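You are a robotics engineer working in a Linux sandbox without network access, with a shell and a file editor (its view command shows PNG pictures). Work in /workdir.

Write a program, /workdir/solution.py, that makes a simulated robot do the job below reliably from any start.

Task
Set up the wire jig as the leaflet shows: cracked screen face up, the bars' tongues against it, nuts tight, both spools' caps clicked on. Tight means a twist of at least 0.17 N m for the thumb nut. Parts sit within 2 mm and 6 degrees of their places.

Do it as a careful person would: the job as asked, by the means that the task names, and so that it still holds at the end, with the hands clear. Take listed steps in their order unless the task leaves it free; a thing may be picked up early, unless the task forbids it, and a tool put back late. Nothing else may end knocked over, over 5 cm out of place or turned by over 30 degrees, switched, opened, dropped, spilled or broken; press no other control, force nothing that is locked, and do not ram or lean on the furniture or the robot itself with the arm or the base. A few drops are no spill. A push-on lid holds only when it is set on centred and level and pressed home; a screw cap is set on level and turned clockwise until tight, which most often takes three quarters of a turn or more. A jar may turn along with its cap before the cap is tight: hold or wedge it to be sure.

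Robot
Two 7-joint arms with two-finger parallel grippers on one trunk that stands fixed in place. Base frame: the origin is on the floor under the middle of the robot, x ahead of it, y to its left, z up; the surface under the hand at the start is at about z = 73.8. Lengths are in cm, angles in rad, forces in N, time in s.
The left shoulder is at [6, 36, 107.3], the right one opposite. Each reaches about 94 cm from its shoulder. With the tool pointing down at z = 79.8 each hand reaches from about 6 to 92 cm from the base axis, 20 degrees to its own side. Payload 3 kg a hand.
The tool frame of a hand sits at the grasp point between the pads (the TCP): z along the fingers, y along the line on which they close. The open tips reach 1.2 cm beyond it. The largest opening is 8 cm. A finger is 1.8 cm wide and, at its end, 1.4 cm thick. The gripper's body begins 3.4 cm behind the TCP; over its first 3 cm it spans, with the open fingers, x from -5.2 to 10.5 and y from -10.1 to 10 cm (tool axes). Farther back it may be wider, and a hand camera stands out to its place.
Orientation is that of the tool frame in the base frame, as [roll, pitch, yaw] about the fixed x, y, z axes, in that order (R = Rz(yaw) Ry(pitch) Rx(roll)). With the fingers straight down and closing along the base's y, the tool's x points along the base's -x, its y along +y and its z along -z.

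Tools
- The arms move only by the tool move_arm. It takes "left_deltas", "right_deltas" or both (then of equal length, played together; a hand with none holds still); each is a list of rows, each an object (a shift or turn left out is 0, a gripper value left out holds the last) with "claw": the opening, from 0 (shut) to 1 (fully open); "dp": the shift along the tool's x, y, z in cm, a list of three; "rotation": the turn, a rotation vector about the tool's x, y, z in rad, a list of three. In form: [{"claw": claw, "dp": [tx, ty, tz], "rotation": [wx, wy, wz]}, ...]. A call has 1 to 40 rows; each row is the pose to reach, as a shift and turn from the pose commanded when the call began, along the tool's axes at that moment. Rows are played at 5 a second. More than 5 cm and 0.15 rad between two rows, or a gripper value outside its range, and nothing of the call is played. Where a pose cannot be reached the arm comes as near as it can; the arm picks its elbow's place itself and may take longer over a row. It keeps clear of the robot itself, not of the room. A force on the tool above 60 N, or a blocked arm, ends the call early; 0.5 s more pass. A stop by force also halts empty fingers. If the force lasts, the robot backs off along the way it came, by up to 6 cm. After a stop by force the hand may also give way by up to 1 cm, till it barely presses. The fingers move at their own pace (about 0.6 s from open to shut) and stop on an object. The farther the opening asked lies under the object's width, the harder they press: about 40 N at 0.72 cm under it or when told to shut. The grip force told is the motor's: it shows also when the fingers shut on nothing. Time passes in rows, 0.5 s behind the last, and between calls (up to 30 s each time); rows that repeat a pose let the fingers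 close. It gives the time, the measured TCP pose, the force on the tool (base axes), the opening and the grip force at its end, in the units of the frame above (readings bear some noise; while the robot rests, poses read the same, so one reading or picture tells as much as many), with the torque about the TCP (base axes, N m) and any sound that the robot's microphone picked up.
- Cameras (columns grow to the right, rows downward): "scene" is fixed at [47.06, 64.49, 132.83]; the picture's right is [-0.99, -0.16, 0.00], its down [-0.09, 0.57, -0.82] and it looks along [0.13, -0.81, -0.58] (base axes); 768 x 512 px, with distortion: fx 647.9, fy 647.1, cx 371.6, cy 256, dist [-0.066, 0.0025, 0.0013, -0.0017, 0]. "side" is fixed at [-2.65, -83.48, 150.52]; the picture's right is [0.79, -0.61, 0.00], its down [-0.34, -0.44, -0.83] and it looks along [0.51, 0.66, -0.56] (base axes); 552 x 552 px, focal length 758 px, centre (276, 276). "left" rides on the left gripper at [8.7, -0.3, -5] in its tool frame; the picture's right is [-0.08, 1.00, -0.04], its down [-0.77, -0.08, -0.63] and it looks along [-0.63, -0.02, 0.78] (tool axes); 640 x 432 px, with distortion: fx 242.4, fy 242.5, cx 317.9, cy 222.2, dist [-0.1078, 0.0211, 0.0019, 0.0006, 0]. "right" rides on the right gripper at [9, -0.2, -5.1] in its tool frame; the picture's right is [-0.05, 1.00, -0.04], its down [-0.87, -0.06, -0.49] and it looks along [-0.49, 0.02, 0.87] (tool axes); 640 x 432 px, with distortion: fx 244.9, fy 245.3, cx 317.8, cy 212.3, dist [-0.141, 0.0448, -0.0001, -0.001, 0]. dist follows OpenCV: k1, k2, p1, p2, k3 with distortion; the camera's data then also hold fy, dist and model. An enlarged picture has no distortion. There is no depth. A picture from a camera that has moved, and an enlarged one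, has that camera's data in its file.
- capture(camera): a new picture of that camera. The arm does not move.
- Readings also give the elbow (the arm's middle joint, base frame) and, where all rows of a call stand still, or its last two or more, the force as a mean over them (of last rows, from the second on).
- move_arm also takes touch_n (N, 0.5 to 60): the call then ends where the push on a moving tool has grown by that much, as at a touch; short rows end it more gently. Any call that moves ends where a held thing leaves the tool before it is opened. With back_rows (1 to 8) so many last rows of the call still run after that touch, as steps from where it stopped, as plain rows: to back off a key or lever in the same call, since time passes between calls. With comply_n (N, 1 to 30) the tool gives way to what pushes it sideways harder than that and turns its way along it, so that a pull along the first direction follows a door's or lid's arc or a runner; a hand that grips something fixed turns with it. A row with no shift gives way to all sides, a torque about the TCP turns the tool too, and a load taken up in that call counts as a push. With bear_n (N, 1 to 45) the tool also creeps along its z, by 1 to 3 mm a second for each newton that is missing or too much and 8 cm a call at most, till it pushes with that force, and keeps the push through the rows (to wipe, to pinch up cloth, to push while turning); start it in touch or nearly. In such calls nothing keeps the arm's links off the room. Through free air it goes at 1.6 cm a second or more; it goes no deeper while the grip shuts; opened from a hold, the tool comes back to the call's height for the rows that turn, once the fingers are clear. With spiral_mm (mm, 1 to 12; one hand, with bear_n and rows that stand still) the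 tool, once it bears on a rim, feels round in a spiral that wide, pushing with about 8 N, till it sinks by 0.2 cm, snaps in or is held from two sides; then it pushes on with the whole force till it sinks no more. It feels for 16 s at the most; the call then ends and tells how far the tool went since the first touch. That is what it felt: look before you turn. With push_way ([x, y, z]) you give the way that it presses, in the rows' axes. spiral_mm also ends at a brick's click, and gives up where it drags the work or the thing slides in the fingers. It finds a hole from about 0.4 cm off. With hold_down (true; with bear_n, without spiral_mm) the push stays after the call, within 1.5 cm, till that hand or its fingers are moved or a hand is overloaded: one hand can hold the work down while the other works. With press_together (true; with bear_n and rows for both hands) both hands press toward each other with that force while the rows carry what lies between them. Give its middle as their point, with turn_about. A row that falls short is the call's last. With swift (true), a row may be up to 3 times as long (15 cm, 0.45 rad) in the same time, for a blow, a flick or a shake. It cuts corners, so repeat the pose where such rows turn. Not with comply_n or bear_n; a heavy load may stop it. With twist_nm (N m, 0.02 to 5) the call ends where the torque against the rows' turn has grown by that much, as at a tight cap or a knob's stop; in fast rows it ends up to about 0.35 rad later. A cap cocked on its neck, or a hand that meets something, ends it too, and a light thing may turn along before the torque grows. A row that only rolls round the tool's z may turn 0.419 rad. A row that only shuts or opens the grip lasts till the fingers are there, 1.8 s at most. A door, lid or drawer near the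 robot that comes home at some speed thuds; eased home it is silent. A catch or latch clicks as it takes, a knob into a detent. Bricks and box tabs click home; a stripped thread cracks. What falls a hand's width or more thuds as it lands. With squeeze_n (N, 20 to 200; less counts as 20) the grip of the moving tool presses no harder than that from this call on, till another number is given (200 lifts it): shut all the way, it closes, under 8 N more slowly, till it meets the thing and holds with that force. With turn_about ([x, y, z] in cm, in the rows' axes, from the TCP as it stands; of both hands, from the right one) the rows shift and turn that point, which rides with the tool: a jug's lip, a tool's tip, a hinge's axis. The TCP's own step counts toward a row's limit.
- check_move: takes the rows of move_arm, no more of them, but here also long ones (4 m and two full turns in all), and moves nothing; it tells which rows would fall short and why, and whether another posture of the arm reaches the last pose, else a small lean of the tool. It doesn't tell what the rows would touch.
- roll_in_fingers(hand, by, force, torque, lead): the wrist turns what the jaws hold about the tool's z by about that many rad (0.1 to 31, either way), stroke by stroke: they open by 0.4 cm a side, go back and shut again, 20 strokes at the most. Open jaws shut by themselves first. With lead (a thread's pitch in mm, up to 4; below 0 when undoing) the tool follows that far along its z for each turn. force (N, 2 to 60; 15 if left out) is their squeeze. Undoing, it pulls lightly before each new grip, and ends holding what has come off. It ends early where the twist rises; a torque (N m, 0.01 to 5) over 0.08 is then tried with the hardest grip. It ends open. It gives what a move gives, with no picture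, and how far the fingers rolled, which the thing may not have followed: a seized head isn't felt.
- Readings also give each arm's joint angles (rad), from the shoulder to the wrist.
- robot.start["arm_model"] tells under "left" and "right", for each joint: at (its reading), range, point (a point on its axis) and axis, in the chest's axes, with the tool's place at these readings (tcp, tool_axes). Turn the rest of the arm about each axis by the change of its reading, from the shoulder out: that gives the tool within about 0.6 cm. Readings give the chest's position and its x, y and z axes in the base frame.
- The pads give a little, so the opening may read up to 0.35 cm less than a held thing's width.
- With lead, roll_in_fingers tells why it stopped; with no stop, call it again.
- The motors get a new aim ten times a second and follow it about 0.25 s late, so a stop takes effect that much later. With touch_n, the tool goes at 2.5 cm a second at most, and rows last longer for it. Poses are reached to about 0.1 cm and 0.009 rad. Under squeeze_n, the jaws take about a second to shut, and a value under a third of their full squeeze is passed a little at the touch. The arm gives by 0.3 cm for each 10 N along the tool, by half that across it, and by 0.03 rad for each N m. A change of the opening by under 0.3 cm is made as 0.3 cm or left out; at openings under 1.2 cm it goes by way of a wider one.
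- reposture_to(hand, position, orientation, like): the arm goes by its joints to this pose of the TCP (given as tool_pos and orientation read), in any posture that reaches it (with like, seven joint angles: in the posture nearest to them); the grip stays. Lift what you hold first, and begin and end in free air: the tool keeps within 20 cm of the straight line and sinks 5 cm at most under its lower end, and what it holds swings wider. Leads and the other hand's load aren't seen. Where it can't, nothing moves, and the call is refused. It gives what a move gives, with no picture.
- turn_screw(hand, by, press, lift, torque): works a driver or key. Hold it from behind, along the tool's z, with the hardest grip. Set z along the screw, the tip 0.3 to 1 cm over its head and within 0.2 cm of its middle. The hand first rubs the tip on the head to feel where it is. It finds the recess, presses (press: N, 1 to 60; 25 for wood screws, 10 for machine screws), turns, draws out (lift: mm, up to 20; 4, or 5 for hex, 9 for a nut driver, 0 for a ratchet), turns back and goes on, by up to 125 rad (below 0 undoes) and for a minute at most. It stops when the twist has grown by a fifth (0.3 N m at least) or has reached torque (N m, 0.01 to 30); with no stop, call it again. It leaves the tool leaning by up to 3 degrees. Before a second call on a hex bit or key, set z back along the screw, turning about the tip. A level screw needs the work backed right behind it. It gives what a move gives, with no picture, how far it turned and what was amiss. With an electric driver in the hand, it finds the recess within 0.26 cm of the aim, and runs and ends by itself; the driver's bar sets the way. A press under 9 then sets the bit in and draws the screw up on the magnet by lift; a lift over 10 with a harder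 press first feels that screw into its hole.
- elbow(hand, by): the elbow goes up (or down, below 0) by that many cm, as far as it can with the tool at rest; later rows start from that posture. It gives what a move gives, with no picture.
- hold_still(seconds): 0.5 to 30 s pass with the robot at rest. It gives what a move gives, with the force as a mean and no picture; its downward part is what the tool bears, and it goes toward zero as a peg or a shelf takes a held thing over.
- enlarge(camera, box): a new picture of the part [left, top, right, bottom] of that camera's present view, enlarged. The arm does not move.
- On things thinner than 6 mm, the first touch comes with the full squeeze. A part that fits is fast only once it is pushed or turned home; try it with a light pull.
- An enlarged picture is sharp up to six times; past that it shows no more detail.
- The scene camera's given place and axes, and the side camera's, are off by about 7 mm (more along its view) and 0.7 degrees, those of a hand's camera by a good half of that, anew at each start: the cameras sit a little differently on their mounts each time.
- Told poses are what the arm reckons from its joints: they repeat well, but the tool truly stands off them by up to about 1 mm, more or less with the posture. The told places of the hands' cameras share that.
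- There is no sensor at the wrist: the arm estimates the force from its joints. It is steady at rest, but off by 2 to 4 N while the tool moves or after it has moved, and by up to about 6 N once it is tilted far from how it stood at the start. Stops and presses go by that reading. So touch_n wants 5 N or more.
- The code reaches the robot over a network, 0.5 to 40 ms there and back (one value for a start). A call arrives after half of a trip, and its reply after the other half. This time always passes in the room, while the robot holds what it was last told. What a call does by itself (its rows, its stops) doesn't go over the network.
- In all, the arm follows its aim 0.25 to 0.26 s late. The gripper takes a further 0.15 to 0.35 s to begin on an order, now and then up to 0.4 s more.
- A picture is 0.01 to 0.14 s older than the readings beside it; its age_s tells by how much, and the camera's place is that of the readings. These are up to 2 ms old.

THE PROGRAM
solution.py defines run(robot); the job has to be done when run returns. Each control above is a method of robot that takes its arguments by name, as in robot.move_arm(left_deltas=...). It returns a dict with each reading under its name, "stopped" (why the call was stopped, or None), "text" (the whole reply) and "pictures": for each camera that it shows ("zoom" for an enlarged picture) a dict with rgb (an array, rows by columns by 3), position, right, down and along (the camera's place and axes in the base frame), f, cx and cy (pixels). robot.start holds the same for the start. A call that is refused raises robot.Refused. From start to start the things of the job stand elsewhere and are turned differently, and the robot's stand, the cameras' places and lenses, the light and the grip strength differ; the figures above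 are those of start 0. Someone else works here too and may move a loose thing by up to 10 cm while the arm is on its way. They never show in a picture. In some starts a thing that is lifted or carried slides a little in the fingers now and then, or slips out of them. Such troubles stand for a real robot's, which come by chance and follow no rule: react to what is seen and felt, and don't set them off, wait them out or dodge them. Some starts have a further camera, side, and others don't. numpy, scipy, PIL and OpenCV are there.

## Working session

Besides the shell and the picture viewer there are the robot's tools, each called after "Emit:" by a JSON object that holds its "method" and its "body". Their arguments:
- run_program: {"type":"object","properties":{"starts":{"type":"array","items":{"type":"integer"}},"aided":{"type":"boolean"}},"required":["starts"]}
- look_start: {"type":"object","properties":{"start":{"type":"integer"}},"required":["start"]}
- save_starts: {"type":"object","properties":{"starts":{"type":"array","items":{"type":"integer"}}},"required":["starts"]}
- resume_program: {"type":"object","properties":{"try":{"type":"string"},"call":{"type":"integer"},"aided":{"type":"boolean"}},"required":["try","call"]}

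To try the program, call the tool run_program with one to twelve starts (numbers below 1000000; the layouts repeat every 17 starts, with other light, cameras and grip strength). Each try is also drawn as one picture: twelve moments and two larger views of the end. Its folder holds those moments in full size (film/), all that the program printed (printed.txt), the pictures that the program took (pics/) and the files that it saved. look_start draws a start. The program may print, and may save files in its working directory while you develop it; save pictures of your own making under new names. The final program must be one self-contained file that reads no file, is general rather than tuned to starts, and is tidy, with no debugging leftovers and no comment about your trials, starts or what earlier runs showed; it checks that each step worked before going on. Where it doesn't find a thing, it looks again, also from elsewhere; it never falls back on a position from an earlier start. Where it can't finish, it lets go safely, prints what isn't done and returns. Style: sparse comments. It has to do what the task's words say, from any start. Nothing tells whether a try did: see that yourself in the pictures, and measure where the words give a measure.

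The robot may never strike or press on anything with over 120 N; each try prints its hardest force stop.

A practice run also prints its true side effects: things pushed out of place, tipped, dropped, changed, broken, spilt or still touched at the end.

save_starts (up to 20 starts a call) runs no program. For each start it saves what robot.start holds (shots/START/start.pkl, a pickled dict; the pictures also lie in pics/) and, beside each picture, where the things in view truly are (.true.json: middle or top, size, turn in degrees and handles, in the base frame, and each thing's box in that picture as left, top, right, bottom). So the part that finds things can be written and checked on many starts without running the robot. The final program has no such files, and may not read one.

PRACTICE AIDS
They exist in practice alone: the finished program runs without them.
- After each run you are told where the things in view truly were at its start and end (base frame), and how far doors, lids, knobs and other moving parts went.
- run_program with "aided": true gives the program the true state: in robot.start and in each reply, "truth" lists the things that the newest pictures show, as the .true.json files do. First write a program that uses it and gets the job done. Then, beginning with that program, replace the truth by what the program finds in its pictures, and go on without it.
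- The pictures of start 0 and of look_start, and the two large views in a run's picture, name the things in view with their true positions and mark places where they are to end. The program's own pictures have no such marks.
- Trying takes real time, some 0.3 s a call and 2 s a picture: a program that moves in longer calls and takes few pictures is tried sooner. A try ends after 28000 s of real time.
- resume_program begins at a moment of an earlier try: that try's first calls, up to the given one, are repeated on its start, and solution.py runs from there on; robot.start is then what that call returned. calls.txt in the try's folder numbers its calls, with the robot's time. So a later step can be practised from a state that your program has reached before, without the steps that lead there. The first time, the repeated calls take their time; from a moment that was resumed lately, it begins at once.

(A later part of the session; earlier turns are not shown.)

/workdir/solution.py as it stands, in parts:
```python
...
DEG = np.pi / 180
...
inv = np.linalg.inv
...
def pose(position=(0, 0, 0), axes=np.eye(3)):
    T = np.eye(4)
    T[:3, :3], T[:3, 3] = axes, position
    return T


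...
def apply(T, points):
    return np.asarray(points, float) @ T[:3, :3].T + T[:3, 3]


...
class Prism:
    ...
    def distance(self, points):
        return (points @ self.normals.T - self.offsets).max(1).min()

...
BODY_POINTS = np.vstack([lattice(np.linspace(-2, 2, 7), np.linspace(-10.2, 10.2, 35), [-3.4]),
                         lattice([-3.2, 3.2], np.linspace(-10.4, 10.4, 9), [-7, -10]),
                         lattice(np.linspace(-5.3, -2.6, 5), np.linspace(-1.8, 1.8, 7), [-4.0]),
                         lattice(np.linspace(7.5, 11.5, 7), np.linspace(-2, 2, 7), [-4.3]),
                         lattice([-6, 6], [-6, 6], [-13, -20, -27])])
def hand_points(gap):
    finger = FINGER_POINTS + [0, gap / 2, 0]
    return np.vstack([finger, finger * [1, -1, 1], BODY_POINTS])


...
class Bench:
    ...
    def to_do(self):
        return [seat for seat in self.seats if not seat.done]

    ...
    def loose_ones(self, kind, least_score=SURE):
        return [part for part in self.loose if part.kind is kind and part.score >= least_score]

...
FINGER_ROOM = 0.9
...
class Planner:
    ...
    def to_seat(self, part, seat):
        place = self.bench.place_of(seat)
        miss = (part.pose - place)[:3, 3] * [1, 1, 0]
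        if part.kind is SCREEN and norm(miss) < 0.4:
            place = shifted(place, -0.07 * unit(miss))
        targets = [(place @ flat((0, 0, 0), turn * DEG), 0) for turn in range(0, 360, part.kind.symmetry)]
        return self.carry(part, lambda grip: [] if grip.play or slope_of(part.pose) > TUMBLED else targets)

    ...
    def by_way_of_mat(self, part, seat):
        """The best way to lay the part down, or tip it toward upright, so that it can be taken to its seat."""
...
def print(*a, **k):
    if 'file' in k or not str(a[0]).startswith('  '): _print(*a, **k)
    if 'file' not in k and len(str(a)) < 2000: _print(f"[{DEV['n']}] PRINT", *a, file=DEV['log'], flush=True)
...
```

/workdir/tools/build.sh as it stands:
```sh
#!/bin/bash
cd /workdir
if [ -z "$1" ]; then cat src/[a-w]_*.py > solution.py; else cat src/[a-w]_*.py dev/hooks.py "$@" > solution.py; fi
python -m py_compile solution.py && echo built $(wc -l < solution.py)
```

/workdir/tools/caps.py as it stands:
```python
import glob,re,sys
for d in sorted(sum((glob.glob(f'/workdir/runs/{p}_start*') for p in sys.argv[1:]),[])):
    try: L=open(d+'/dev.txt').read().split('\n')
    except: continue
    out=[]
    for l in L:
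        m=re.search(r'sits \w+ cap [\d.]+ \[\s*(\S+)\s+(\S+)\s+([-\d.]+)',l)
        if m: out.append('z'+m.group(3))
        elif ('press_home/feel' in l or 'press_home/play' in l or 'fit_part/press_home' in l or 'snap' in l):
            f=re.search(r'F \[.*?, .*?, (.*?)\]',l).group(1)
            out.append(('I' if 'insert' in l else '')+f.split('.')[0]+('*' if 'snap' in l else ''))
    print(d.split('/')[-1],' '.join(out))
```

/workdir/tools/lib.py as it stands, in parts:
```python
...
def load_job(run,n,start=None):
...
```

```bash
cd /workdir; cat > tmp/t11.py <<'E'
exec(open('tools/lib.py').read())
def show(p,b):
    if p.cost==np.inf: return 'none'
    P=apply(inv(b.plate)@p.part.pose@p.grip.pose,hand_points(p.grip.width+FINGER_ROOM)[:-len(BODY_POINTS)])
    d=b.solids['plate'][1].distance(P)
    return f"{p.cost:.1f} {p.arm.hand} w{p.grip.width:.1f} pitch {np.arctan2(p.grip.pose[2,0],-p.grip.pose[2,2])/DEG:.0f} plate {d:.2f}"
for run,n in (('035_start5107',103),('035_start5107',141),('035_start5107',683)):
    j=load_job(run,n); b=j.bench; seat=b.to_do()[0]
    for part in b.loose_ones(seat.kind):
        print(n,seat.label,apply(inv(b.plate),part.middle),'| direct',show(j.planner.to_seat(part,seat),b),'| detour',show(j.planner.by_way_of_mat(part,seat),b))
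E
python tmp/t11.py; tools/build.sh; python tools/lint.py; wc -l solution.py; tail -30 solution.py
```

```text
103 far left bar [-20.647  11.733  -0.869] | direct 23.8 left w4.5 pitch 24 plate 3.86 | detour 12.2 left w4.5 pitch 32 plate 3.77
103 far left bar [-12.556 -10.3    -0.884] | direct 5.3 right w1.3 pitch -8 plate 0.47 | detour 5.3 left w1.3 pitch 0 plate 0.51
103 far left bar [-19.97   -2.983  -0.887] | direct 5.0 left w1.3 pitch 16 plate 6.07 | detour 3.2 left w1.3 pitch 0 plate 6.88
103 far left bar [-20.572   3.125  -0.885] | direct 4.4 left w1.3 pitch -16 plate 5.26 | detour 2.9 left w1.3 pitch 0 plate 5.50
141 far left bar [-20.646  11.663  -0.843] | direct 26.2 left w4.5 pitch 24 plate 3.89 | detour 14.5 left w4.5 pitch 32 plate 3.80
141 far left bar [-12.487 -10.316  -0.845] | direct 5.2 right w1.3 pitch -8 plate 0.49 | detour 5.3 left w1.3 pitch 0 plate 0.54
141 far left bar [-20.534   3.055  -0.852] | direct 4.6 left w1.3 pitch -16 plate 5.24 | detour 3.0 left w1.3 pitch 0 plate 5.49
141 far left bar [-19.929  -3.059  -0.854] | direct 5.1 left w1.3 pitch 16 plate 6.04 | detour 3.2 left w1.3 pitch 0 plate 6.85
683 near spool [ 11.456 -11.717  -0.689] | direct 1.5 right w4.0 pitch 0 plate 0.90 | detour 3.6 right w4.0 pitch 0 plate 0.90
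built 1588
1588 solution.py

    def withdraw(self):
        with suppress(Trouble):
            if self.arm.grips_something:
                self.free_hand()
        for arm in self.arms:
            with suppress(Trouble):
                arm.park()

    def undone(self):
        return [seat.label for seat in (self.bench.to_do() if self.bench else seats_in_order(1))]


def persist(step, recover, attempts):
    for attempt in range(attempts):
        try:
            if attempt:
                recover()
            return step()
        except Trouble as trouble:
            print(f"Trouble: {trouble}")
    raise Trouble("no attempts are left")


def run(robot):
    job = Job(robot)
    with suppress(Trouble):
        job.work()
    job.withdraw()
    print("Not done: " + ", ".join(job.undone()) if job.undone() else "The wire jig is set up.")
```

Emit:
{"method": "run_program", "body": {"starts": [170000,170001,170002,170003,170004,170005,170006,170012,170013,170014,170015,170016]}}

```text
start 170000: the program ran to its end; ended at 1008 s after 574 calls; force stops 0; side effects: none; picture: runs/036_start170000/film.png
truly, at the start (base frame, cm): cracked screen middle [54.0, 0.6, 75.2], turned -33.0 degrees; clamp bar middle [82.3, 12.9, 74.7], turned -179.0 degrees; clamp bar middle [73.7, 13.2, 74.9], turned 36.0 degrees; clamp bar middle [65.0, 20.2, 74.9], turned -156.0 degrees; clamp bar middle [60.6, 19.9, 74.9], turned -107.0 degrees; wire spool middle [57.9, -15.6, 75.0], turned -37.0 degrees; wire spool middle [53.9, -25.8, 75.0], turned 82.0 degrees; thumb nut middle [73.9, -21.7, 75.1], turned -139.0 degrees; thumb nut middle [69.4, -28.1, 75.1], turned -37.0 degrees; thumb nut middle [61.3, -22.5, 75.1], turned -10.0 degrees;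 thumb nut middle [60.6, -30.1, 75.1], turned -59.0 degrees; spindle cap middle [48.4, -20.6, 75.2], turned -31.0 degrees; spindle cap middle [45.2, -25.0, 75.2], turned 158.0 degrees; spray cap middle [63.7, -52.3, 75.2], turned 26.0 degrees; swab tube middle [74.7, 39.0, 78.6], turned 75.0 degrees; jig board middle [63.2, -1.4, 74.4], turned -99.0 degrees
truly, at the end (base frame, cm): cracked screen middle [69.5, -2.3, 76.3], turned -9.0 degrees; clamp bar middle [65.8, -10.2, 76.2], turned -99.0 degrees; clamp bar middle [73.0, 5.6, 76.2], turned 81.0 degrees; clamp bar middle [68.6, 6.3, 76.2], turned 81.0 degrees; clamp bar middle [70.3, -10.9, 76.2], turned -98.0 degrees; wire spool middle [75.4, -3.3, 76.7], turned -62.0 degrees; wire spool middle [63.5, -1.3, 76.7], turned 22.0 degrees; thumb nut middle [68.7, 6.9, 77.4], turned 172.0 degrees; thumb nut middle [70.2, -11.5, 77.4], turned -23.0 degrees; thumb nut middle [73.1, 6.2, 77.4], turned -16.0 degrees; thumb nut middle [65.7, -10.8, 77.4], turned -6.0 degrees; spindle cap middle [63.5, -1.3, 78.1], turned -17.0 degrees; spindle cap middle [75.4, -3.3, 78.1], turned -167.0 degrees; spray cap middle [63.7, -52.3, 75.2], turned 26.0 degrees; spray bottle middle [70.3, -59.0, 78.9], turned -64.0 degrees
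The wire jig is set up.

start 170001: the program ran to its end; ended at 1509 s after 848 calls; force stops 0; side effects: none; picture: runs/036_start170001/film.png
truly, at the start (base frame, cm): cracked screen middle [60.7, 2.0, 76.1], turned 2.0 degrees; clamp bar middle [86.7, 13.0, 75.7], turned -51.0 degrees; clamp bar middle [78.7, 20.5, 75.7], turned 171.0 degrees; clamp bar middle [72.8, 18.2, 75.7], turned 98.0 degrees; clamp bar middle [70.5, 24.9, 75.7], turned -99.0 degrees; wire spool middle [63.1, -14.4, 75.9], turned 167.0 degrees; wire spool middle [58.3, -20.4, 75.9], turned 27.0 degrees; thumb nut middle [81.0, -16.8, 75.9], turned 80.0 degrees; thumb nut middle [79.7, -21.7, 75.9], turned 16.0 degrees; thumb nut middle [72.9, -15.7, 75.9], turned 32.0 degrees; thumb nut middle [71.7, -24.1, 75.9], turned 68.0 degrees; spindle cap middle [60.0, -6.6, 76.0], turned -154.0 degrees; spindle cap middle [58.5, -16.0, 76.0], turned 35.0 degrees; spray cap middle [70.4, -50.1, 76.1], turned 53.0 degrees; jig board middle [70.0, 0.9, 75.3], turned -99.0 degrees; swab tube middle [85.7, -45.8, 79.4], turned -92.0 degrees
truly, at the end (base frame, cm): cracked screen middle [75.0, 0.1, 77.1], turned -10.0 degrees; clamp bar middle [71.4, -7.8, 77.1], turned -100.0 degrees; clamp bar middle [74.4, 8.8, 77.1], turned 81.0 degrees; clamp bar middle [78.9, 8.1, 77.1], turned 81.0 degrees; clamp bar middle [75.8, -8.6, 77.1], turned -101.0 degrees; wire spool middle [81.1, -0.9, 77.5], turned -68.0 degrees; wire spool middle [69.1, 1.3, 77.5], turned 27.0 degrees; thumb nut middle [75.7, -9.1, 78.3], turned -108.0 degrees; thumb nut middle [71.3, -8.3, 78.3], turned 81.0 degrees; thumb nut middle [74.5, 9.4, 78.3], turned 113.0 degrees; thumb nut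 middle [78.9, 8.6, 78.3], turned -171.0 degrees; spindle cap middle [81.1, -0.9, 79.0], turned 158.0 degrees; spindle cap middle [69.1, 1.2, 79.0], turned 47.0 degrees; spray bottle middle [61.6, 45.5, 79.8], turned -174.0 degrees; spray cap middle [70.4, -50.1, 76.1], turned 53.0 degrees
Trouble: the right arm did not get through (stopped in row 4 (right hand): the held thing left the tool; the commanded pose is now the measured one)
Trouble: the spool is no longer where it lay
Trouble: the fingers met something on their way down
The wire jig is set up.

start 170002: the program ran to its end; ended at 1115 s after 616 calls; force stops 0; side effects: none; picture: runs/036_start170002/film.png
truly, at the start (base frame, cm): cracked screen middle [46.9, 10.6, 75.6], turned -166.0 degrees; clamp bar middle [64.2, 31.0, 75.2], turned -33.0 degrees; clamp bar middle [61.7, 28.4, 75.2], turned -10.0 degrees; clamp bar middle [55.2, 26.2, 75.2], turned -6.0 degrees; clamp bar middle [50.6, 27.7, 75.2], turned -106.0 degrees; wire spool middle [53.7, -7.5, 75.4], turned 104.0 degrees; wire spool middle [51.0, -18.3, 75.4], turned 61.0 degrees; thumb nut middle [66.4, -5.6, 75.4], turned 41.0 degrees; thumb nut middle [66.4, -14.5, 75.4], turned 178.0 degrees; thumb nut middle [61.5, -4.9, 75.4], turned -45.0 degrees; thumb nut middle [60.3, -10.3, 75.4], turned 75.0 degrees; spindle cap middle [43.2, 0.1, 75.5], turned 112.0 degrees; spindle cap middle [51.0, -13.1, 75.5], turned -117.0 degrees; spray can middle [58.0, -32.6, 85.9], turned 137.0 degrees; spray cap middle [68.5, -39.5, 75.5], turned 110.0 degrees; spray bottle middle [71.7, -43.6, 79.1], turned -105.0 degrees
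truly, at the end (base frame, cm): cracked screen middle [62.8, 11.0, 76.7], turned 3.0 degrees; clamp bar middle [60.9, 2.4, 76.6], turned -87.0 degrees; clamp bar middle [65.6, 2.6, 76.6], turned -87.0 degrees; clamp bar middle [64.7, 19.7, 76.6], turned 93.0 degrees; clamp bar middle [60.1, 19.5, 76.6], turned 93.0 degrees; wire spool middle [56.7, 10.7, 77.1], turned -166.0 degrees; wire spool middle [69.0, 11.3, 77.1], turned 125.0 degrees; thumb nut middle [64.7, 20.3, 77.8], turned 50.0 degrees; thumb nut middle [65.6, 1.9, 77.8], turned -130.0 degrees; thumb nut middle [61.0, 1.7, 77.8], turned -50.0 degrees; thumb nut middle [60.1, 20.1, 77.8], turned 165.0 degrees; spindle cap middle [69.0, 11.3, 78.6], turned 131.0 degrees; spindle cap middle [56.6, 10.7, 78.6], turned -97.0 degrees; spray can middle [58.0, -32.6, 85.9], turned 137.0 degrees; spray bottle middle [71.7, -43.6, 79.1], turned -105.0 degrees; spray cap middle [68.5, -39.5, 75.5], turned 110.0 degrees
The wire jig is set up.

start 170003: the program ran to its end; ended at 1035 s after 577 calls; force stops 0; side effects: none; picture: runs/036_start170003/film.png
truly, at the start (base frame, cm): cracked screen middle [48.9, 10.5, 76.0], turned 166.0 degrees; clamp bar middle [72.6, 34.4, 75.6], turned 161.0 degrees; clamp bar middle [64.5, 26.2, 75.6], turned 93.0 degrees; clamp bar middle [60.3, 26.6, 75.6], turned 56.0 degrees; clamp bar middle [49.8, 22.5, 75.6], turned -17.0 degrees; wire spool middle [52.2, -4.0, 75.8], turned -23.0 degrees; wire spool middle [54.1, -11.9, 75.8], turned 79.0 degrees; thumb nut middle [65.1, -4.5, 75.8], turned 41.0 degrees; thumb nut middle [69.4, -10.7, 75.8], turned -50.0 degrees; thumb nut middle [59.7, -6.3, 75.8], turned -122.0 degrees; thumb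 nut middle [62.4, -17.2, 75.8], turned 24.0 degrees; spindle cap middle [43.6, -0.9, 75.9], turned 30.0 degrees; spindle cap middle [40.3, -14.1, 75.3], turned -99.0 degrees; spray bottle middle [53.4, -33.0, 79.5], turned 157.0 degrees; wire jig plate middle [63.4, 10.1, 77.0], turned -92.0 degrees; jig board middle [57.6, 10.3, 75.2], turned -92.0 degrees
truly, at the end (base frame, cm): cracked screen middle [63.7, 9.9, 77.0], turned -3.0 degrees; clamp bar middle [66.2, 17.9, 76.9], turned 87.0 degrees; clamp bar middle [61.2, 2.0, 76.9], turned -92.0 degrees; clamp bar middle [61.9, 18.0, 76.9], turned 87.0 degrees; clamp bar middle [65.5, 1.9, 76.9], turned -93.0 degrees; wire spool middle [69.5, 9.7, 77.4], turned 37.0 degrees; wire spool middle [57.9, 10.2, 77.4], turned 151.0 degrees; thumb nut middle [61.9, 18.6, 78.0], turned 58.0 degrees; thumb nut middle [65.4, 1.3, 78.0], turned -63.0 degrees; thumb nut middle [66.2, 18.4, 78.0], turned 177.0 degrees; thumb nut middle [61.1, 1.5, 78.0], turned 29.0 degrees; spindle cap middle [69.4, 9.7, 78.7], turned 57.0 degrees; spindle cap middle [57.9, 10.2, 78.7], turned -9.0 degrees; spray bottle middle [53.4, -33.0, 79.5], turned 157.0 degrees; spray cap middle [64.8, -38.5, 76.0], turned 40.0 degrees
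The wire jig is set up.

start 170004: the program ran to its end; ended at 1110 s after 634 calls; force stops 0; side effects: none; picture: runs/036_start170004/film.png
truly, at the start (base frame, cm): cracked screen middle [56.9, -4.7, 76.1], turned -157.0 degrees; clamp bar middle [79.7, 8.5, 75.7], turned -47.0 degrees; clamp bar middle [73.0, 11.4, 75.7], turned -7.0 degrees; clamp bar middle [68.4, 10.3, 75.7], turned 78.0 degrees; clamp bar middle [60.9, 11.5, 75.7], turned -54.0 degrees; wire spool middle [58.7, -15.2, 75.9], turned 143.0 degrees; wire spool middle [59.8, -27.8, 75.9], turned 94.0 degrees; thumb nut middle [76.5, -24.2, 75.9], turned -138.0 degrees; thumb nut middle [75.5, -32.8, 75.9], turned 147.0 degrees; thumb nut middle [65.8, -20.6, 75.9], turned -151.0 degrees; thumb nut middle [64.7, -30.9, 75.9], turned 16.0 degrees; spindle cap middle [50.2, -10.9, 76.0], turned -143.0 degrees; spindle cap middle [50.2, -21.3, 76.0], turned 71.0 degrees; spray can middle [75.0, 33.3, 86.5], turned 170.0 degrees; jig board middle [66.5, -6.4, 75.3], turned -98.0 degrees; wire jig plate middle [72.5, -7.2, 77.2], turned -98.0 degrees
truly, at the end (base frame, cm): cracked screen middle [72.7, -7.2, 77.2], turned -8.0 degrees; clamp bar middle [69.3, -15.2, 77.1], turned -98.0 degrees; clamp bar middle [76.1, 0.9, 77.1], turned 82.0 degrees; clamp bar middle [71.7, 1.5, 77.1], turned 82.0 degrees; clamp bar middle [73.8, -15.9, 77.1], turned -98.0 degrees; wire spool middle [78.7, -8.0, 77.5], turned 113.0 degrees; wire spool middle [66.7, -6.4, 77.5], turned 72.0 degrees; thumb nut middle [71.7, 2.0, 78.3], turned 174.0 degrees; thumb nut middle [76.2, 1.4, 78.3], turned -171.0 degrees; thumb nut middle [73.7, -16.5, 78.3], turned -148.0 degrees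; thumb nut middle [69.2, -15.8, 78.3], turned -27.0 degrees; spindle cap middle [78.7, -8.1, 79.0], turned -159.0 degrees; spindle cap middle [66.7, -6.4, 79.0], turned 87.0 degrees; spray cap middle [69.5, -56.8, 76.1], turned 45.0 degrees; spray can middle [75.0, 33.3, 86.5], turned 170.0 degrees
The wire jig is set up.

start 170005: the program ran to its end; ended at 1285 s after 670 calls; force stops 0; side effects: none; picture: runs/036_start170005/film.png
truly, at the start (base frame, cm): cracked screen middle [47.4, -8.8, 75.4], turned 165.0 degrees; clamp bar middle [75.5, 5.3, 75.0], turned 23.0 degrees; clamp bar middle [66.1, 7.2, 75.1], turned -8.0 degrees; clamp bar middle [60.7, 9.7, 75.1], turned 82.0 degrees; clamp bar middle [53.5, 4.8, 75.1], turned 165.0 degrees; wire spool middle [49.0, -23.3, 75.2], turned -151.0 degrees; wire spool middle [45.5, -36.3, 75.2], turned 16.0 degrees; thumb nut middle [61.5, -25.4, 75.3], turned -115.0 degrees; thumb nut middle [58.8, -31.3, 75.3], turned -162.0 degrees; thumb nut middle [56.6, -25.8, 75.3], turned 55.0 degrees; thumb nut middle [56.1, -37.6, 75.3], turned -120.0 degrees; spindle cap middle [39.3, -24.6, 75.4], turned 77.0 degrees; spindle cap middle [35.2, -34.4, 74.8], turned 87.0 degrees; spray cap middle [55.1, -61.6, 75.3], turned 95.0 degrees; jig board middle [56.5, -10.2, 74.6], turned -101.0 degrees; wire jig plate middle [62.4, -11.3, 76.5], turned -101.0 degrees
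truly, at the end (base frame, cm): cracked screen middle [62.5, -11.4, 76.5], turned -11.0 degrees; clamp bar middle [58.6, -19.1, 76.4], turned -101.0 degrees; clamp bar middle [63.1, -20.0, 76.4], turned -101.0 degrees; clamp bar middle [66.2, -3.6, 76.4], turned 79.0 degrees; clamp bar middle [61.9, -2.7, 76.4], turned 79.0 degrees; wire spool middle [68.3, -12.5, 76.9], turned 168.0 degrees; wire spool middle [56.6, -10.2, 76.9], turned 106.0 degrees; thumb nut middle [62.0, -2.2, 77.6], turned 40.0 degrees; thumb nut middle [58.5, -19.6, 77.6], turned 41.0 degrees; thumb nut middle [66.3, -3.0, 77.6], turned -45.0 degrees; thumb nut middle [62.9, -20.5, 77.6], turned 148.0 degrees; spindle cap middle [68.3, -12.5, 78.3], turned 77.0 degrees; spindle cap middle [56.6, -10.2, 78.3], turned 123.0 degrees; spray cap middle [55.1, -61.6, 75.3], turned 95.0 degrees
Trouble: the plate is no longer where it lay
The wire jig is set up.

start 170006: the program ran to its end; ended at 1162 s after 645 calls; force stops 0; side effects: none; picture: runs/036_start170006/film.png
truly, at the start (base frame, cm): cracked screen middle [62.3, 10.7, 75.8], turned 158.0 degrees; clamp bar middle [83.9, 30.7, 75.5], turned 167.0 degrees; clamp bar middle [77.1, 27.4, 75.5], turned 33.0 degrees; clamp bar middle [72.0, 28.9, 75.5], turned -70.0 degrees; clamp bar middle [65.0, 30.1, 75.5], turned 172.0 degrees; wire spool middle [69.6, -6.7, 75.6], turned -113.0 degrees; wire spool middle [67.4, -14.8, 75.6], turned -62.0 degrees; thumb nut middle [80.7, -4.1, 75.7], turned -156.0 degrees; thumb nut middle [83.4, -10.3, 75.7], turned 49.0 degrees; thumb nut middle [74.2, -5.8, 75.7], turned -75.0 degrees; thumb nut middle [73.9, -16.1, 75.7], turned -5.0 degrees; spindle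 cap middle [65.2, -2.1, 75.8], turned 20.0 degrees; spindle cap middle [58.3, -15.9, 75.8], turned -118.0 degrees; jig board middle [71.5, 10.2, 75.0], turned -90.0 degrees; wire jig plate middle [77.5, 10.2, 77.0], turned -90.0 degrees; spray cap middle [79.4, -40.4, 75.8], turned 63.0 degrees
truly, at the end (base frame, cm): cracked screen middle [74.0, 10.3, 76.9], turned -1.0 degrees; clamp bar middle [76.5, 18.7, 76.8], turned 89.0 degrees; clamp bar middle [71.6, 1.8, 76.8], turned -92.0 degrees; clamp bar middle [76.1, 1.9, 76.8], turned -91.0 degrees; clamp bar middle [72.0, 18.7, 76.8], turned 89.0 degrees; wire spool middle [80.0, 10.1, 77.3], turned -60.0 degrees; wire spool middle [68.0, 10.4, 77.3], turned -93.0 degrees; thumb nut middle [71.5, 1.4, 78.0], turned 31.0 degrees; thumb nut middle [76.0, 1.2, 78.0], turned -58.0 degrees; thumb nut middle [76.5, 19.2, 78.0], turned 83.0 degrees; thumb nut middle [72.0, 19.3, 78.0], turned -30.0 degrees; spindle cap middle [67.9, 10.4, 78.7], turned 47.0 degrees; spindle cap middle [80.1, 10.1, 78.7], turned -89.0 degrees; spray can middle [73.1, 53.3, 86.2], turned -138.0 degrees
Trouble: the bar is no longer where it lay
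The wire jig is set up.

start 170012: the program ran to its end; ended at 1109 s after 612 calls; force stops 0; side effects: none; picture: runs/036_start170012/film.png
truly, at the start (base frame, cm): cracked screen middle [48.0, -11.1, 75.1], turned 160.0 degrees; clamp bar middle [68.8, 4.0, 74.7], turned -77.0 degrees; clamp bar middle [64.2, 7.3, 74.7], turned 78.0 degrees; clamp bar middle [59.5, 5.6, 74.7], turned -119.0 degrees; clamp bar middle [55.5, 10.3, 74.7], turned 100.0 degrees; wire spool middle [46.7, -26.5, 74.9], turned 82.0 degrees; wire spool middle [52.7, -33.8, 74.9], turned 56.0 degrees; thumb nut middle [68.3, -28.3, 74.9], turned -5.0 degrees; thumb nut middle [62.8, -36.3, 74.9], turned -94.0 degrees; thumb nut middle [54.9, -29.1, 74.9], turned -51.0 degrees; thumb nut middle [58.2, -39.2, 74.9], turned 25.0 degrees; spindle cap middle [44.6, -20.6, 75.0], turned 156.0 degrees; spindle cap middle [40.5, -31.9, 75.0], turned 143.0 degrees; jig board middle [56.8, -11.7, 74.3], turned -97.0 degrees; wire jig plate middle [62.7, -12.4, 76.2], turned -97.0 degrees; spray bottle middle [65.4, -57.3, 79.0], turned -94.0 degrees
truly, at the end (base frame, cm): cracked screen middle [62.8, -12.4, 76.1], turned -7.0 degrees; clamp bar middle [59.7, -20.4, 76.1], turned -97.0 degrees; clamp bar middle [61.6, -4.0, 76.1], turned 83.0 degrees; clamp bar middle [64.0, -21.0, 76.1], turned -97.0 degrees; clamp bar middle [66.0, -4.6, 76.1], turned 83.0 degrees; wire spool middle [68.7, -13.2, 76.5], turned 37.0 degrees; wire spool middle [56.9, -11.7, 76.5], turned 34.0 degrees; thumb nut middle [66.0, -4.1, 77.2], turned -45.0 degrees; thumb nut middle [59.5, -21.0, 77.2], turned 156.0 degrees; thumb nut middle [63.9, -21.5, 77.2], turned -119.0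 degrees; thumb nut middle [61.7, -3.5, 77.2], turned -79.0 degrees; spindle cap middle [56.9, -11.8, 77.9], turned 156.0 degrees; spindle cap middle [68.7, -13.2, 77.9], turned 151.0 degrees; spray bottle middle [65.4, -57.3, 79.0], turned -94.0 degrees; spray cap middle [60.7, -61.2, 75.2], turned 63.0 degrees
Trouble: the bar is not between the fingers
The wire jig is set up.

start 170013: the program ran to its end; ended at 1136 s after 635 calls; force stops 0; side effects: none; picture: runs/036_start170013/film.png
truly, at the start (base frame, cm): cracked screen middle [61.6, -0.5, 75.4], turned 3.0 degrees; clamp bar middle [81.8, 17.9, 75.1], turned 123.0 degrees; clamp bar middle [73.8, 18.0, 75.1], turned -63.0 degrees; clamp bar middle [67.9, 19.5, 75.1], turned 99.0 degrees; clamp bar middle [62.7, 13.1, 75.1], turned -148.0 degrees; wire spool middle [60.8, -15.3, 75.2], turned -173.0 degrees; wire spool middle [64.2, -26.4, 75.2], turned 62.0 degrees; thumb nut middle [84.8, -15.0, 75.3], turned -141.0 degrees; thumb nut middle [85.3, -25.3, 75.3], turned -127.0 degrees; thumb nut middle [71.0, -16.0, 75.3], turned 98.0 degrees; thumb nut middle [71.8, -27.0, 75.3], turned -37.0 degrees; spindle cap middle [56.9, -18.6, 75.4], turned 149.0 degrees; spindle cap middle [57.0, -26.1, 75.4], turned -144.0 degrees; spray bottle middle [59.3, -43.4, 78.7], turned -171.0 degrees; cotton bud pot middle [70.9, -47.3, 78.8], turned -24.0 degrees; jig board middle [70.6, -0.8, 74.7], turned -90.0 degrees
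truly, at the end (base frame, cm): cracked screen middle [76.5, -0.6, 76.5], turned 1.0 degrees; clamp bar middle [74.2, 7.7, 76.4], turned 91.0 degrees; clamp bar middle [74.4, -8.8, 76.4], turned -90.0 degrees; clamp bar middle [78.6, 7.7, 76.4], turned 90.0 degrees; clamp bar middle [78.8, -8.8, 76.4], turned -90.0 degrees; wire spool middle [82.5, -0.5, 76.9], turned 157.0 degrees; wire spool middle [70.6, -0.6, 76.9], turned 34.0 degrees; thumb nut middle [74.4, -9.4, 77.6], turned -113.0 degrees; thumb nut middle [74.2, 8.3, 77.6], turned -60.0 degrees; thumb nut middle [78.6, 8.3, 77.6], turned 144.0 degrees; thumb nut middle [78.8, -9.4, 77.6], turned 85.0 degrees; spindle cap middle [70.5, -0.6, 78.3], turned 164.0 degrees; spindle cap middle [82.4, -0.5, 78.3], turned -9.0 degrees; spray bottle middle [59.3, -43.4, 78.7], turned -171.0 degrees; cotton bud pot middle [70.9, -47.3, 78.8], turned -24.0 degrees
Trouble: the bar is no longer where it lay
The wire jig is set up.

start 170014: the program ran to its end; ended at 1165 s after 625 calls; force stops 0; side effects: none; picture: runs/036_start170014/film.png
truly, at the start (base frame, cm): cracked screen middle [63.9, -1.5, 74.9], turned 0.0 degrees; clamp bar middle [90.3, 19.8, 74.4], turned -147.0 degrees; clamp bar middle [75.3, 18.8, 74.5], turned -54.0 degrees; clamp bar middle [72.5, 14.3, 74.5], turned -178.0 degrees; clamp bar middle [67.7, 21.2, 74.5], turned 80.0 degrees; wire spool middle [71.4, -17.0, 74.7], turned 75.0 degrees; wire spool middle [67.9, -24.7, 74.7], turned -161.0 degrees; thumb nut middle [85.7, -16.6, 74.7], turned -4.0 degrees; thumb nut middle [84.0, -20.8, 74.7], turned 24.0 degrees; thumb nut middle [78.2, -16.5, 74.7], turned 117.0 degrees; thumb nut middle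 [76.7, -23.3, 74.7], turned -133.0 degrees; spindle cap middle [59.7, -11.6, 74.8], turned -43.0 degrees; spindle cap middle [60.6, -23.0, 74.8], turned 94.0 degrees; solvent bottle middle [63.4, -46.0, 80.6], turned 143.0 degrees; jig board middle [73.6, -1.3, 74.1], turned -90.0 degrees; wire jig plate middle [79.7, -1.4, 76.0], turned -90.0 degrees
truly, at the end (base frame, cm): cracked screen middle [76.0, -1.3, 75.9], turned 1.0 degrees; clamp bar middle [73.9, -9.7, 75.9], turned -89.0 degrees; clamp bar middle [78.4, -9.7, 75.9], turned -89.0 degrees; clamp bar middle [73.5, 7.0, 75.9], turned 91.0 degrees; clamp bar middle [78.0, 7.3, 75.9], turned 91.0 degrees; wire spool middle [82.0, -1.1, 76.3], turned 1.0 degrees; wire spool middle [69.9, -1.4, 76.3], turned -159.0 degrees; thumb nut middle [73.9, -10.3, 77.1], turned 78.0 degrees; thumb nut middle [78.0, 7.8, 77.1], turned 89.0 degrees; thumb nut middle [78.4, -10.2, 77.1], turned -142.0 degrees; thumb nut middle [73.5, 7.7, 77.1], turned -89.0 degrees; spindle cap middle [82.0, -1.1, 77.8], turned -102.0 degrees; spindle cap middle [69.9, -1.4, 77.8], turned 125.0 degrees; solvent bottle middle [63.4, -46.0, 80.6], turned 143.0 degrees
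The wire jig is set up.

start 170015: the program ran to its end; ended at 1052 s after 591 calls; force stops 1, the hardest at 60 N; side effects: none; picture: runs/036_start170015/film.png
truly, at the start (base frame, cm): cracked screen middle [61.8, 12.7, 75.3], turned 20.0 degrees; clamp bar middle [78.7, 33.8, 75.0], turned 154.0 degrees; clamp bar middle [74.5, 30.9, 75.0], turned 49.0 degrees; clamp bar middle [67.7, 30.9, 75.0], turned 56.0 degrees; clamp bar middle [61.3, 36.0, 75.0], turned -116.0 degrees; wire spool middle [70.4, -2.1, 75.2], turned 56.0 degrees; wire spool middle [71.9, -11.7, 75.2], turned -145.0 degrees; thumb nut middle [80.5, -1.8, 75.2], turned -111.0 degrees; thumb nut middle [81.6, -14.5, 75.2], turned 152.0 degrees; thumb nut middle [76.9, -1.6, 75.2], turned -15.0 degrees; thumb nut middle [79.4, -7.3, 75.2], turned 149.0 degrees; spindle cap middle [57.8, 0.6, 75.3], turned -159.0 degrees; spindle cap middle [59.9, -15.4, 75.3], turned 167.0 degrees; solvent bottle middle [76.3, -30.3, 81.1], turned 26.0 degrees; jig board middle [70.9, 13.2, 74.6], turned -83.0 degrees; wire jig plate middle [76.9, 13.9, 76.5], turned -83.0 degrees
truly, at the end (base frame, cm): cracked screen middle [74.2, 14.0, 76.4], turned 10.0 degrees; clamp bar middle [70.6, 21.8, 76.4], turned 101.0 degrees; clamp bar middle [74.9, 22.5, 76.4], turned 100.0 degrees; clamp bar middle [73.5, 5.4, 76.4], turned -80.0 degrees; clamp bar middle [77.8, 6.2, 76.4], turned -79.0 degrees; wire spool middle [80.1, 15.0, 76.8], turned 127.0 degrees; wire spool middle [68.3, 13.0, 76.8], turned -162.0 degrees; thumb nut middle [77.9, 5.7, 77.5], turned -4.0 degrees; thumb nut middle [73.5, 4.9, 77.5], turned -11.0 degrees; thumb nut middle [74.8, 23.1, 77.5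], turned 34.0 degrees; thumb nut middle [70.5, 22.4, 77.5], turned 11.0 degrees; spindle cap middle [68.3, 13.0, 78.2], turned -134.0 degrees; spindle cap middle [80.1, 15.0, 78.2], turned -161.0 degrees
The wire jig is set up.

start 170016: the program ran to its end; ended at 1075 s after 609 calls; force stops 0; side effects: none; picture: runs/036_start170016/film.png
truly, at the start (base frame, cm): cracked screen middle [51.6, 1.3, 75.5], turned 0.0 degrees; clamp bar middle [72.9, 22.6, 75.2], turned -81.0 degrees; clamp bar middle [65.8, 21.9, 75.2], turned 167.0 degrees; clamp bar middle [63.6, 17.8, 75.2], turned -77.0 degrees; clamp bar middle [55.3, 15.3, 75.2], turned 96.0 degrees; wire spool middle [52.2, -17.6, 75.3], turned 15.0 degrees; wire spool middle [53.0, -23.6, 75.3], turned 72.0 degrees; thumb nut middle [73.8, -17.9, 75.4], turned 84.0 degrees; thumb nut middle [73.7, -28.2, 75.4], turned 21.0 degrees; thumb nut middle [63.5, -17.9, 75.4], turned -16.0 degrees; thumb nut middle [62.8, -21.8, 75.4], turned -100.0 degrees; spindle cap middle [53.1, -7.3, 75.5], turned 141.0 degrees; spindle cap middle [44.9, -21.6, 75.5], turned 90.0 degrees; cotton bud pot middle [46.0, -39.8, 78.9], turned 45.0 degrees; jig board middle [60.6, 1.5, 74.8], turned -92.0 degrees; wire jig plate middle [66.6, 1.2, 76.7], turned -92.0 degrees
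truly, at the end (base frame, cm): cracked screen middle [66.7, 1.2, 76.6], turned -2.0 degrees; clamp bar middle [68.5, -7.1, 76.5], turned -92.0 degrees; clamp bar middle [64.8, 9.6, 76.5], turned 87.0 degrees; clamp bar middle [64.1, -7.0, 76.5], turned -93.0 degrees; clamp bar middle [69.2, 9.5, 76.5], turned 87.0 degrees; wire spool middle [60.7, 1.5, 77.0], turned -9.0 degrees; wire spool middle [72.7, 1.0, 77.0], turned 146.0 degrees; thumb nut middle [69.3, 10.1, 77.7], turned -97.0 degrees; thumb nut middle [64.1, -7.5, 77.7], turned -134.0 degrees; thumb nut middle [68.5, -7.7, 77.7], turned 149.0 degrees; thumb nut middle [64.8, 10.3, 77.7], turned 3.0 degrees; spindle cap middle [60.7, 1.5, 78.4], turned 140.0 degrees; spindle cap middle [72.7, 1.0, 78.4], turned 117.0 degrees; cotton bud pot middle [46.0, -39.8, 78.9], turned 45.0 degrees; spray cap middle [68.0, -49.3, 75.4], turned 61.0 degrees
Trouble: the spool is no longer where it lay
The wire jig is set up.
```

```bash
cd /workdir; ls runs/036_start170015; grep -n "passed its limit" runs/036_start1700*/calls.txt | cut -c1-400; tail -22 runs/036_start170015/calls.txt | cut -c1-260; ls tools
```

```text
calls.txt
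film
film.png
pics
printed.txt
solution.py
570 1026.3 s move_arm
571 1027.0 s move_arm
572 1028.1 s hold_still
573 1028.1 s enlarge
574 1031.4 s move_arm
575 1032.4 s move_arm
576 1033.7 s move_arm
577 1034.4 s move_arm
578 1035.2 s move_arm
579 1035.9 s move_arm
580 1036.6 s move_arm
581 1037.3 s move_arm
582 1038.1 s move_arm
583 1039.6 s move_arm
584 1040.9 s move_arm
585 1042.0 s hold_still
586 1042.0 s enlarge
587 1044.6 s move_arm
588 1045.6 s hold_still
589 1045.6 s enlarge
590 1047.8 s move_arm
591 1051.7 s move_arm
ba.py
build.sh
caps.py
lib.py
lint.py
log.sh
mont.py
multi.py
show.py
strokes.py
sub.py
truths.py
tw.sh
```

View /workdir/runs/036_start170015/film.png

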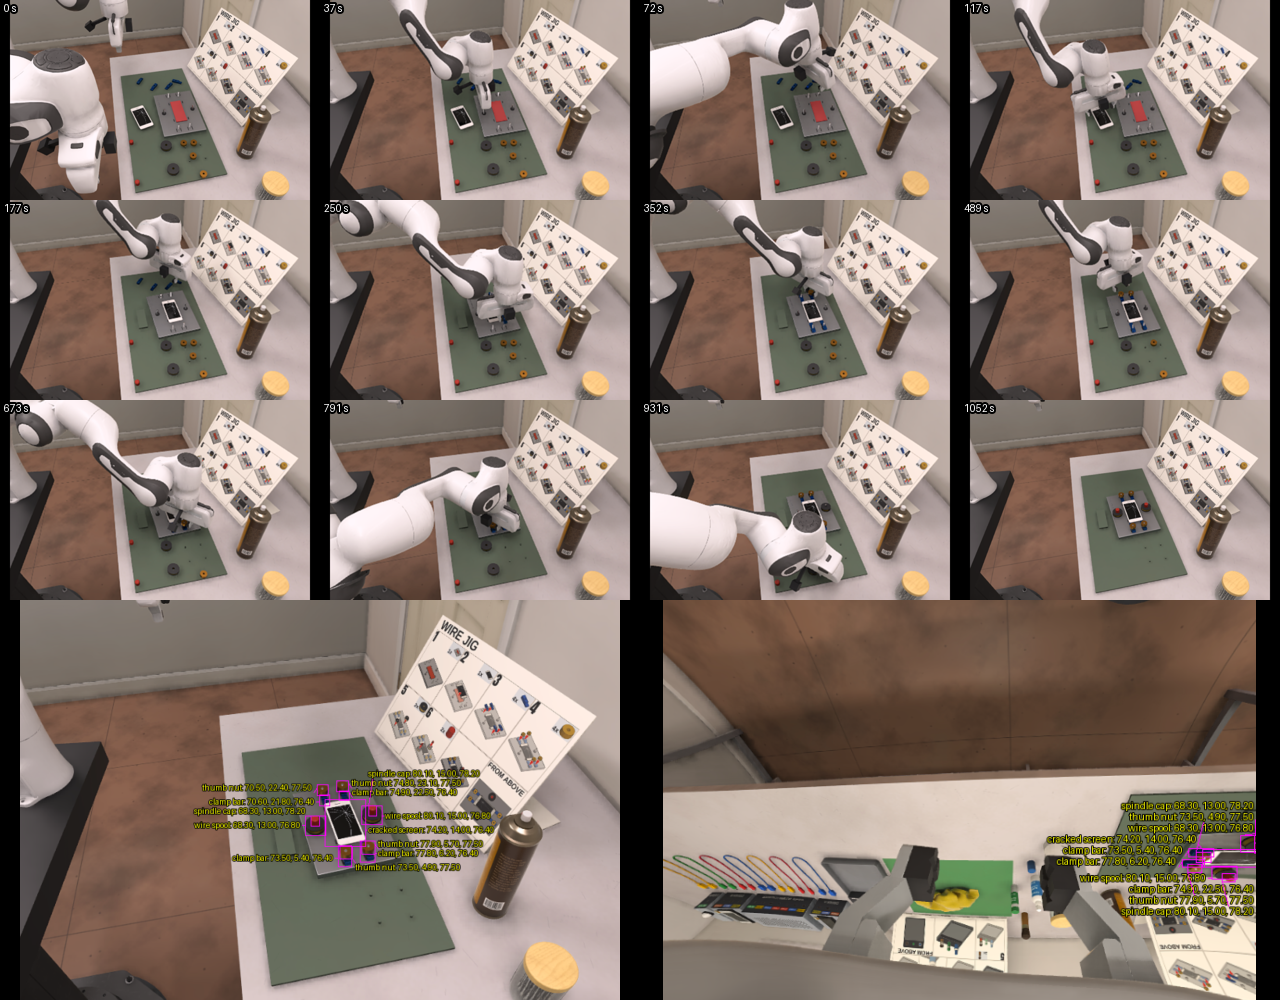

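```bash
cd /workdir; cp solution.py old/clean_v7.py; awk 'NR>1{printf "%s:%.1f%s ", $1, $2-p, substr($4,1,1)} {p=$2}' runs/036_start170015/calls.txt | tail -c 900; echo; cat dev/full.py | head -80; tools/build.sh dev/full.py
```

```text
492:3.1m 493:1.3m 494:0.8m 495:1.0h 496:0.0e 497:2.8m 498:3.7m 499:4.9m 500:1.1h 501:0.0e 502:5.2m 503:1.5m 504:2.9m 505:3.3m 506:1.0h 507:0.0e 508:1.0m 509:1.0h 510:0.1e 511:1.7m 512:1.5m 513:2.7m 514:2.2m 515:0.7m 516:1.1h 517:0.0e 518:6.4m 519:4.7m 520:4.6m 521:1.1h 522:0.0e 523:3.8m 524:1.6m 525:1.7m 526:3.9m 527:1.0h 528:0.0e 529:1.0m 530:1.0h 531:0.0e 532:0.9m 533:1.3m 534:1.4m 535:1.7m 536:0.8m 537:1.0h 538:0.0e 539:3.1m 540:0.9m 541:1.3m 542:0.8m 543:0.7m 544:0.7m 545:0.8m 546:0.7m 547:0.7m 548:0.7m 549:1.0m 550:0.7m 551:1.7m 552:1.6m 553:1.0h 554:0.0e 555:5.5m 556:1.1h 557:0.0e 558:3.8m 559:1.9m 560:1.7m 561:2.1m 562:1.1h 563:0.0e 564:1.2m 565:1.0h 566:0.0e 567:1.0m 568:1.5m 569:1.4m 570:1.5m 571:0.7m 572:1.1h 573:0.0e 574:3.3m 575:1.0m 576:1.3m 577:0.7m 578:0.8m 579:0.7m 580:0.7m 581:0.7m 582:0.8m 583:1.5m 584:1.3m 585:1.1h 586:0.0e 587:2.6m 588:1.0h 589:0.0e 590:2.2m 591:3.9m 
run = dev(run)
built 1683
```

Emit:
{"method": "run_program", "body": {"starts": [170015,170001,170005]}}

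```text
start 170015: the program ran to its end; ended at 1305 s after 732 calls; force stops 0; side effects: none; picture: runs/037_start170015/film.png
truly, at the start (base frame, cm): cracked screen middle [61.8, 12.7, 75.3], turned 20.0 degrees; clamp bar middle [78.7, 33.8, 75.0], turned 154.0 degrees; clamp bar middle [74.5, 30.9, 75.0], turned 49.0 degrees; clamp bar middle [67.7, 30.9, 75.0], turned 56.0 degrees; clamp bar middle [61.3, 36.0, 75.0], turned -116.0 degrees; wire spool middle [70.4, -2.1, 75.2], turned 56.0 degrees; wire spool middle [71.9, -11.7, 75.2], turned -145.0 degrees; thumb nut middle [80.5, -1.8, 75.2], turned -111.0 degrees; thumb nut middle [81.6, -14.5, 75.2], turned 152.0 degrees; thumb nut middle [76.9, -1.6, 75.2], turned -15.0 degrees; thumb nut middle [79.4, -7.3, 75.2], turned 149.0 degrees; spindle cap middle [57.8, 0.6, 75.3], turned -159.0 degrees; spindle cap middle [59.9, -15.4, 75.3], turned 167.0 degrees; solvent bottle middle [76.3, -30.3, 81.1], turned 26.0 degrees; jig board middle [70.9, 13.2, 74.6], turned -83.0 degrees; wire jig plate middle [76.9, 13.9, 76.5], turned -83.0 degrees
truly, at the end (base frame, cm): cracked screen middle [74.4, 13.5, 76.4], turned 6.0 degrees; clamp bar middle [73.0, 5.0, 76.4], turned -84.0 degrees; clamp bar middle [71.3, 21.5, 76.4], turned 96.0 degrees; clamp bar middle [75.7, 21.9, 76.4], turned 95.0 degrees; clamp bar middle [77.3, 5.4, 76.4], turned -84.0 degrees; wire spool middle [80.3, 14.1, 76.8], turned 123.0 degrees; wire spool middle [68.4, 12.9, 76.8], turned -167.0 degrees; thumb nut middle [77.4, 4.9, 77.5], turned -8.0 degrees; thumb nut middle [73.0, 4.5, 77.5], turned -29.0 degrees; thumb nut middle [75.6, 22.6, 77.5], turned 31.0 degrees; thumb nut middle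 [71.2, 22.1, 77.5], turned -31.0 degrees; spindle cap middle [68.4, 12.9, 78.2], turned -145.0 degrees; spindle cap middle [80.3, 14.1, 78.2], turned -169.0 degrees
Trouble: the left arm did not get through (stopped in row 4 (left hand): the held thing left the tool; the commanded pose is now the measured one)
Trouble: the bar is not between the fingers
The wire jig is set up.

start 170001: the program ran to its end; ended at 1349 s after 747 calls; force stops 0; side effects: none; picture: runs/037_start170001/film.png
truly, at the start (base frame, cm): cracked screen middle [60.7, 2.0, 76.1], turned 2.0 degrees; clamp bar middle [86.7, 13.0, 75.7], turned -51.0 degrees; clamp bar middle [78.7, 20.5, 75.7], turned 171.0 degrees; clamp bar middle [72.8, 18.2, 75.7], turned 98.0 degrees; clamp bar middle [70.5, 24.9, 75.7], turned -99.0 degrees; wire spool middle [63.1, -14.4, 75.9], turned 167.0 degrees; wire spool middle [58.3, -20.4, 75.9], turned 27.0 degrees; thumb nut middle [81.0, -16.8, 75.9], turned 80.0 degrees; thumb nut middle [79.7, -21.7, 75.9], turned 16.0 degrees; thumb nut middle [72.9, -15.7, 75.9], turned 32.0 degrees; thumb nut middle [71.7, -24.1, 75.9], turned 68.0 degrees; spindle cap middle [60.0, -6.6, 76.0], turned -154.0 degrees; spindle cap middle [58.5, -16.0, 76.0], turned 35.0 degrees; spray cap middle [70.4, -50.1, 76.1], turned 53.0 degrees; jig board middle [70.0, 0.9, 75.3], turned -99.0 degrees; swab tube middle [85.7, -45.8, 79.4], turned -92.0 degrees
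truly, at the end (base frame, cm): cracked screen middle [75.0, 0.1, 77.1], turned -9.0 degrees; clamp bar middle [71.5, -7.9, 77.1], turned -99.0 degrees; clamp bar middle [74.1, 8.8, 77.1], turned 81.0 degrees; clamp bar middle [78.5, 8.1, 77.1], turned 82.0 degrees; clamp bar middle [75.8, -8.5, 77.1], turned -99.0 degrees; wire spool middle [69.0, 1.1, 77.5], turned -132.0 degrees; wire spool middle [81.0, -0.8, 77.5], turned 169.0 degrees; thumb nut middle [78.6, 8.7, 78.3], turned -96.0 degrees; thumb nut middle [75.8, -9.1, 78.3], turned 167.0 degrees; thumb nut middle [74.1, 9.4, 78.3], turned 134.0 degrees; thumb nut middle [71.3, -8.4, 78.3], turned 177.0 degrees; spindle cap middle [81.0, -0.8, 79.0], turned 176.0 degrees; spindle cap middle [68.9, 1.1, 79.0], turned 54.0 degrees; spray bottle middle [61.6, 45.5, 79.8], turned -174.0 degrees; spray cap middle [70.4, -50.1, 76.1], turned 53.0 degrees
The wire jig is set up.

start 170005: the program ran to its end; ended at 1389 s after 721 calls; force stops 0; side effects: none; picture: runs/037_start170005/film.png
truly, at the start (base frame, cm): cracked screen middle [47.4, -8.8, 75.4], turned 165.0 degrees; clamp bar middle [75.5, 5.3, 75.0], turned 23.0 degrees; clamp bar middle [66.1, 7.2, 75.1], turned -8.0 degrees; clamp bar middle [60.7, 9.7, 75.1], turned 82.0 degrees; clamp bar middle [53.5, 4.8, 75.1], turned 165.0 degrees; wire spool middle [49.0, -23.3, 75.2], turned -151.0 degrees; wire spool middle [45.5, -36.3, 75.2], turned 16.0 degrees; thumb nut middle [61.5, -25.4, 75.3], turned -115.0 degrees; thumb nut middle [58.8, -31.3, 75.3], turned -162.0 degrees; thumb nut middle [56.6, -25.8, 75.3], turned 55.0 degrees; thumb nut middle [56.1, -37.6, 75.3], turned -120.0 degrees; spindle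 cap middle [39.3, -24.6, 75.4], turned 77.0 degrees; spindle cap middle [35.2, -34.4, 74.8], turned 87.0 degrees; spray cap middle [55.1, -61.6, 75.3], turned 95.0 degrees; jig board middle [56.5, -10.2, 74.6], turned -101.0 degrees; wire jig plate middle [62.4, -11.3, 76.5], turned -101.0 degrees
truly, at the end (base frame, cm): cracked screen middle [62.6, -11.4, 76.5], turned -11.0 degrees; clamp bar middle [58.7, -19.1, 76.4], turned -101.0 degrees; clamp bar middle [63.1, -19.9, 76.4], turned -101.0 degrees; clamp bar middle [66.3, -3.7, 76.4], turned 79.0 degrees; clamp bar middle [62.0, -2.8, 76.4], turned 79.0 degrees; wire spool middle [68.5, -12.5, 76.9], turned 148.0 degrees; wire spool middle [56.7, -10.2, 76.9], turned 95.0 degrees; thumb nut middle [58.6, -19.7, 77.6], turned 47.0 degrees; thumb nut middle [62.1, -2.2, 77.6], turned 13.0 degrees; thumb nut middle [66.4, -3.1, 77.6], turned -47.0 degrees; thumb nut middle [63.0, -20.5, 77.6], turned 155.0 degrees; spindle cap middle [68.4, -12.6, 78.3], turned 76.0 degrees; spindle cap middle [56.6, -10.2, 78.3], turned 103.0 degrees; spray cap middle [55.1, -61.6, 75.3], turned 95.0 degrees
Trouble: the bar is no longer where it lay
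Trouble: the plate is no longer where it lay
The wire jig is set up.
```

```bash
cd /workdir; python tools/caps.py 037; grep -n -i "trouble" runs/037_*/dev.txt | cut -c1-200; cat tools/log.sh
```

```text
037_start170001 z0.161 12 12* z0.036 z0.176 10 14 15* z0.064
037_start170005 z0.115 10* z0.003 z-0.124 z0.018 z0.167 11* z0.055
037_start170015 z0.114 11 15 19 22 26 29 34 36 38 42* z0.025 z0.146 13 18 21 24 30 33 37* z0.015
runs/037_start170005/dev.txt:96:[123] PRINT Trouble: the bar is no longer where it lay
runs/037_start170005/dev.txt:703:[649] PRINT Trouble: the plate is no longer where it lay
runs/037_start170015/dev.txt:110:[137] PRINT Trouble: the left arm did not get through (stopped in row 4 (left hand): the held thing left the tool; the commanded pose is now the measured one)
runs/037_start170015/dev.txt:144:[181] PRINT Trouble: the bar is not between the fingers
#!/bin/bash
# log.sh run from to
awk -v a=$2 -v b=$3 '{n=substr($1,2)+0; if (n>=a && n<=b) print}' /workdir/runs/*$1/dev.txt | cut -c1-${4:-190}
```

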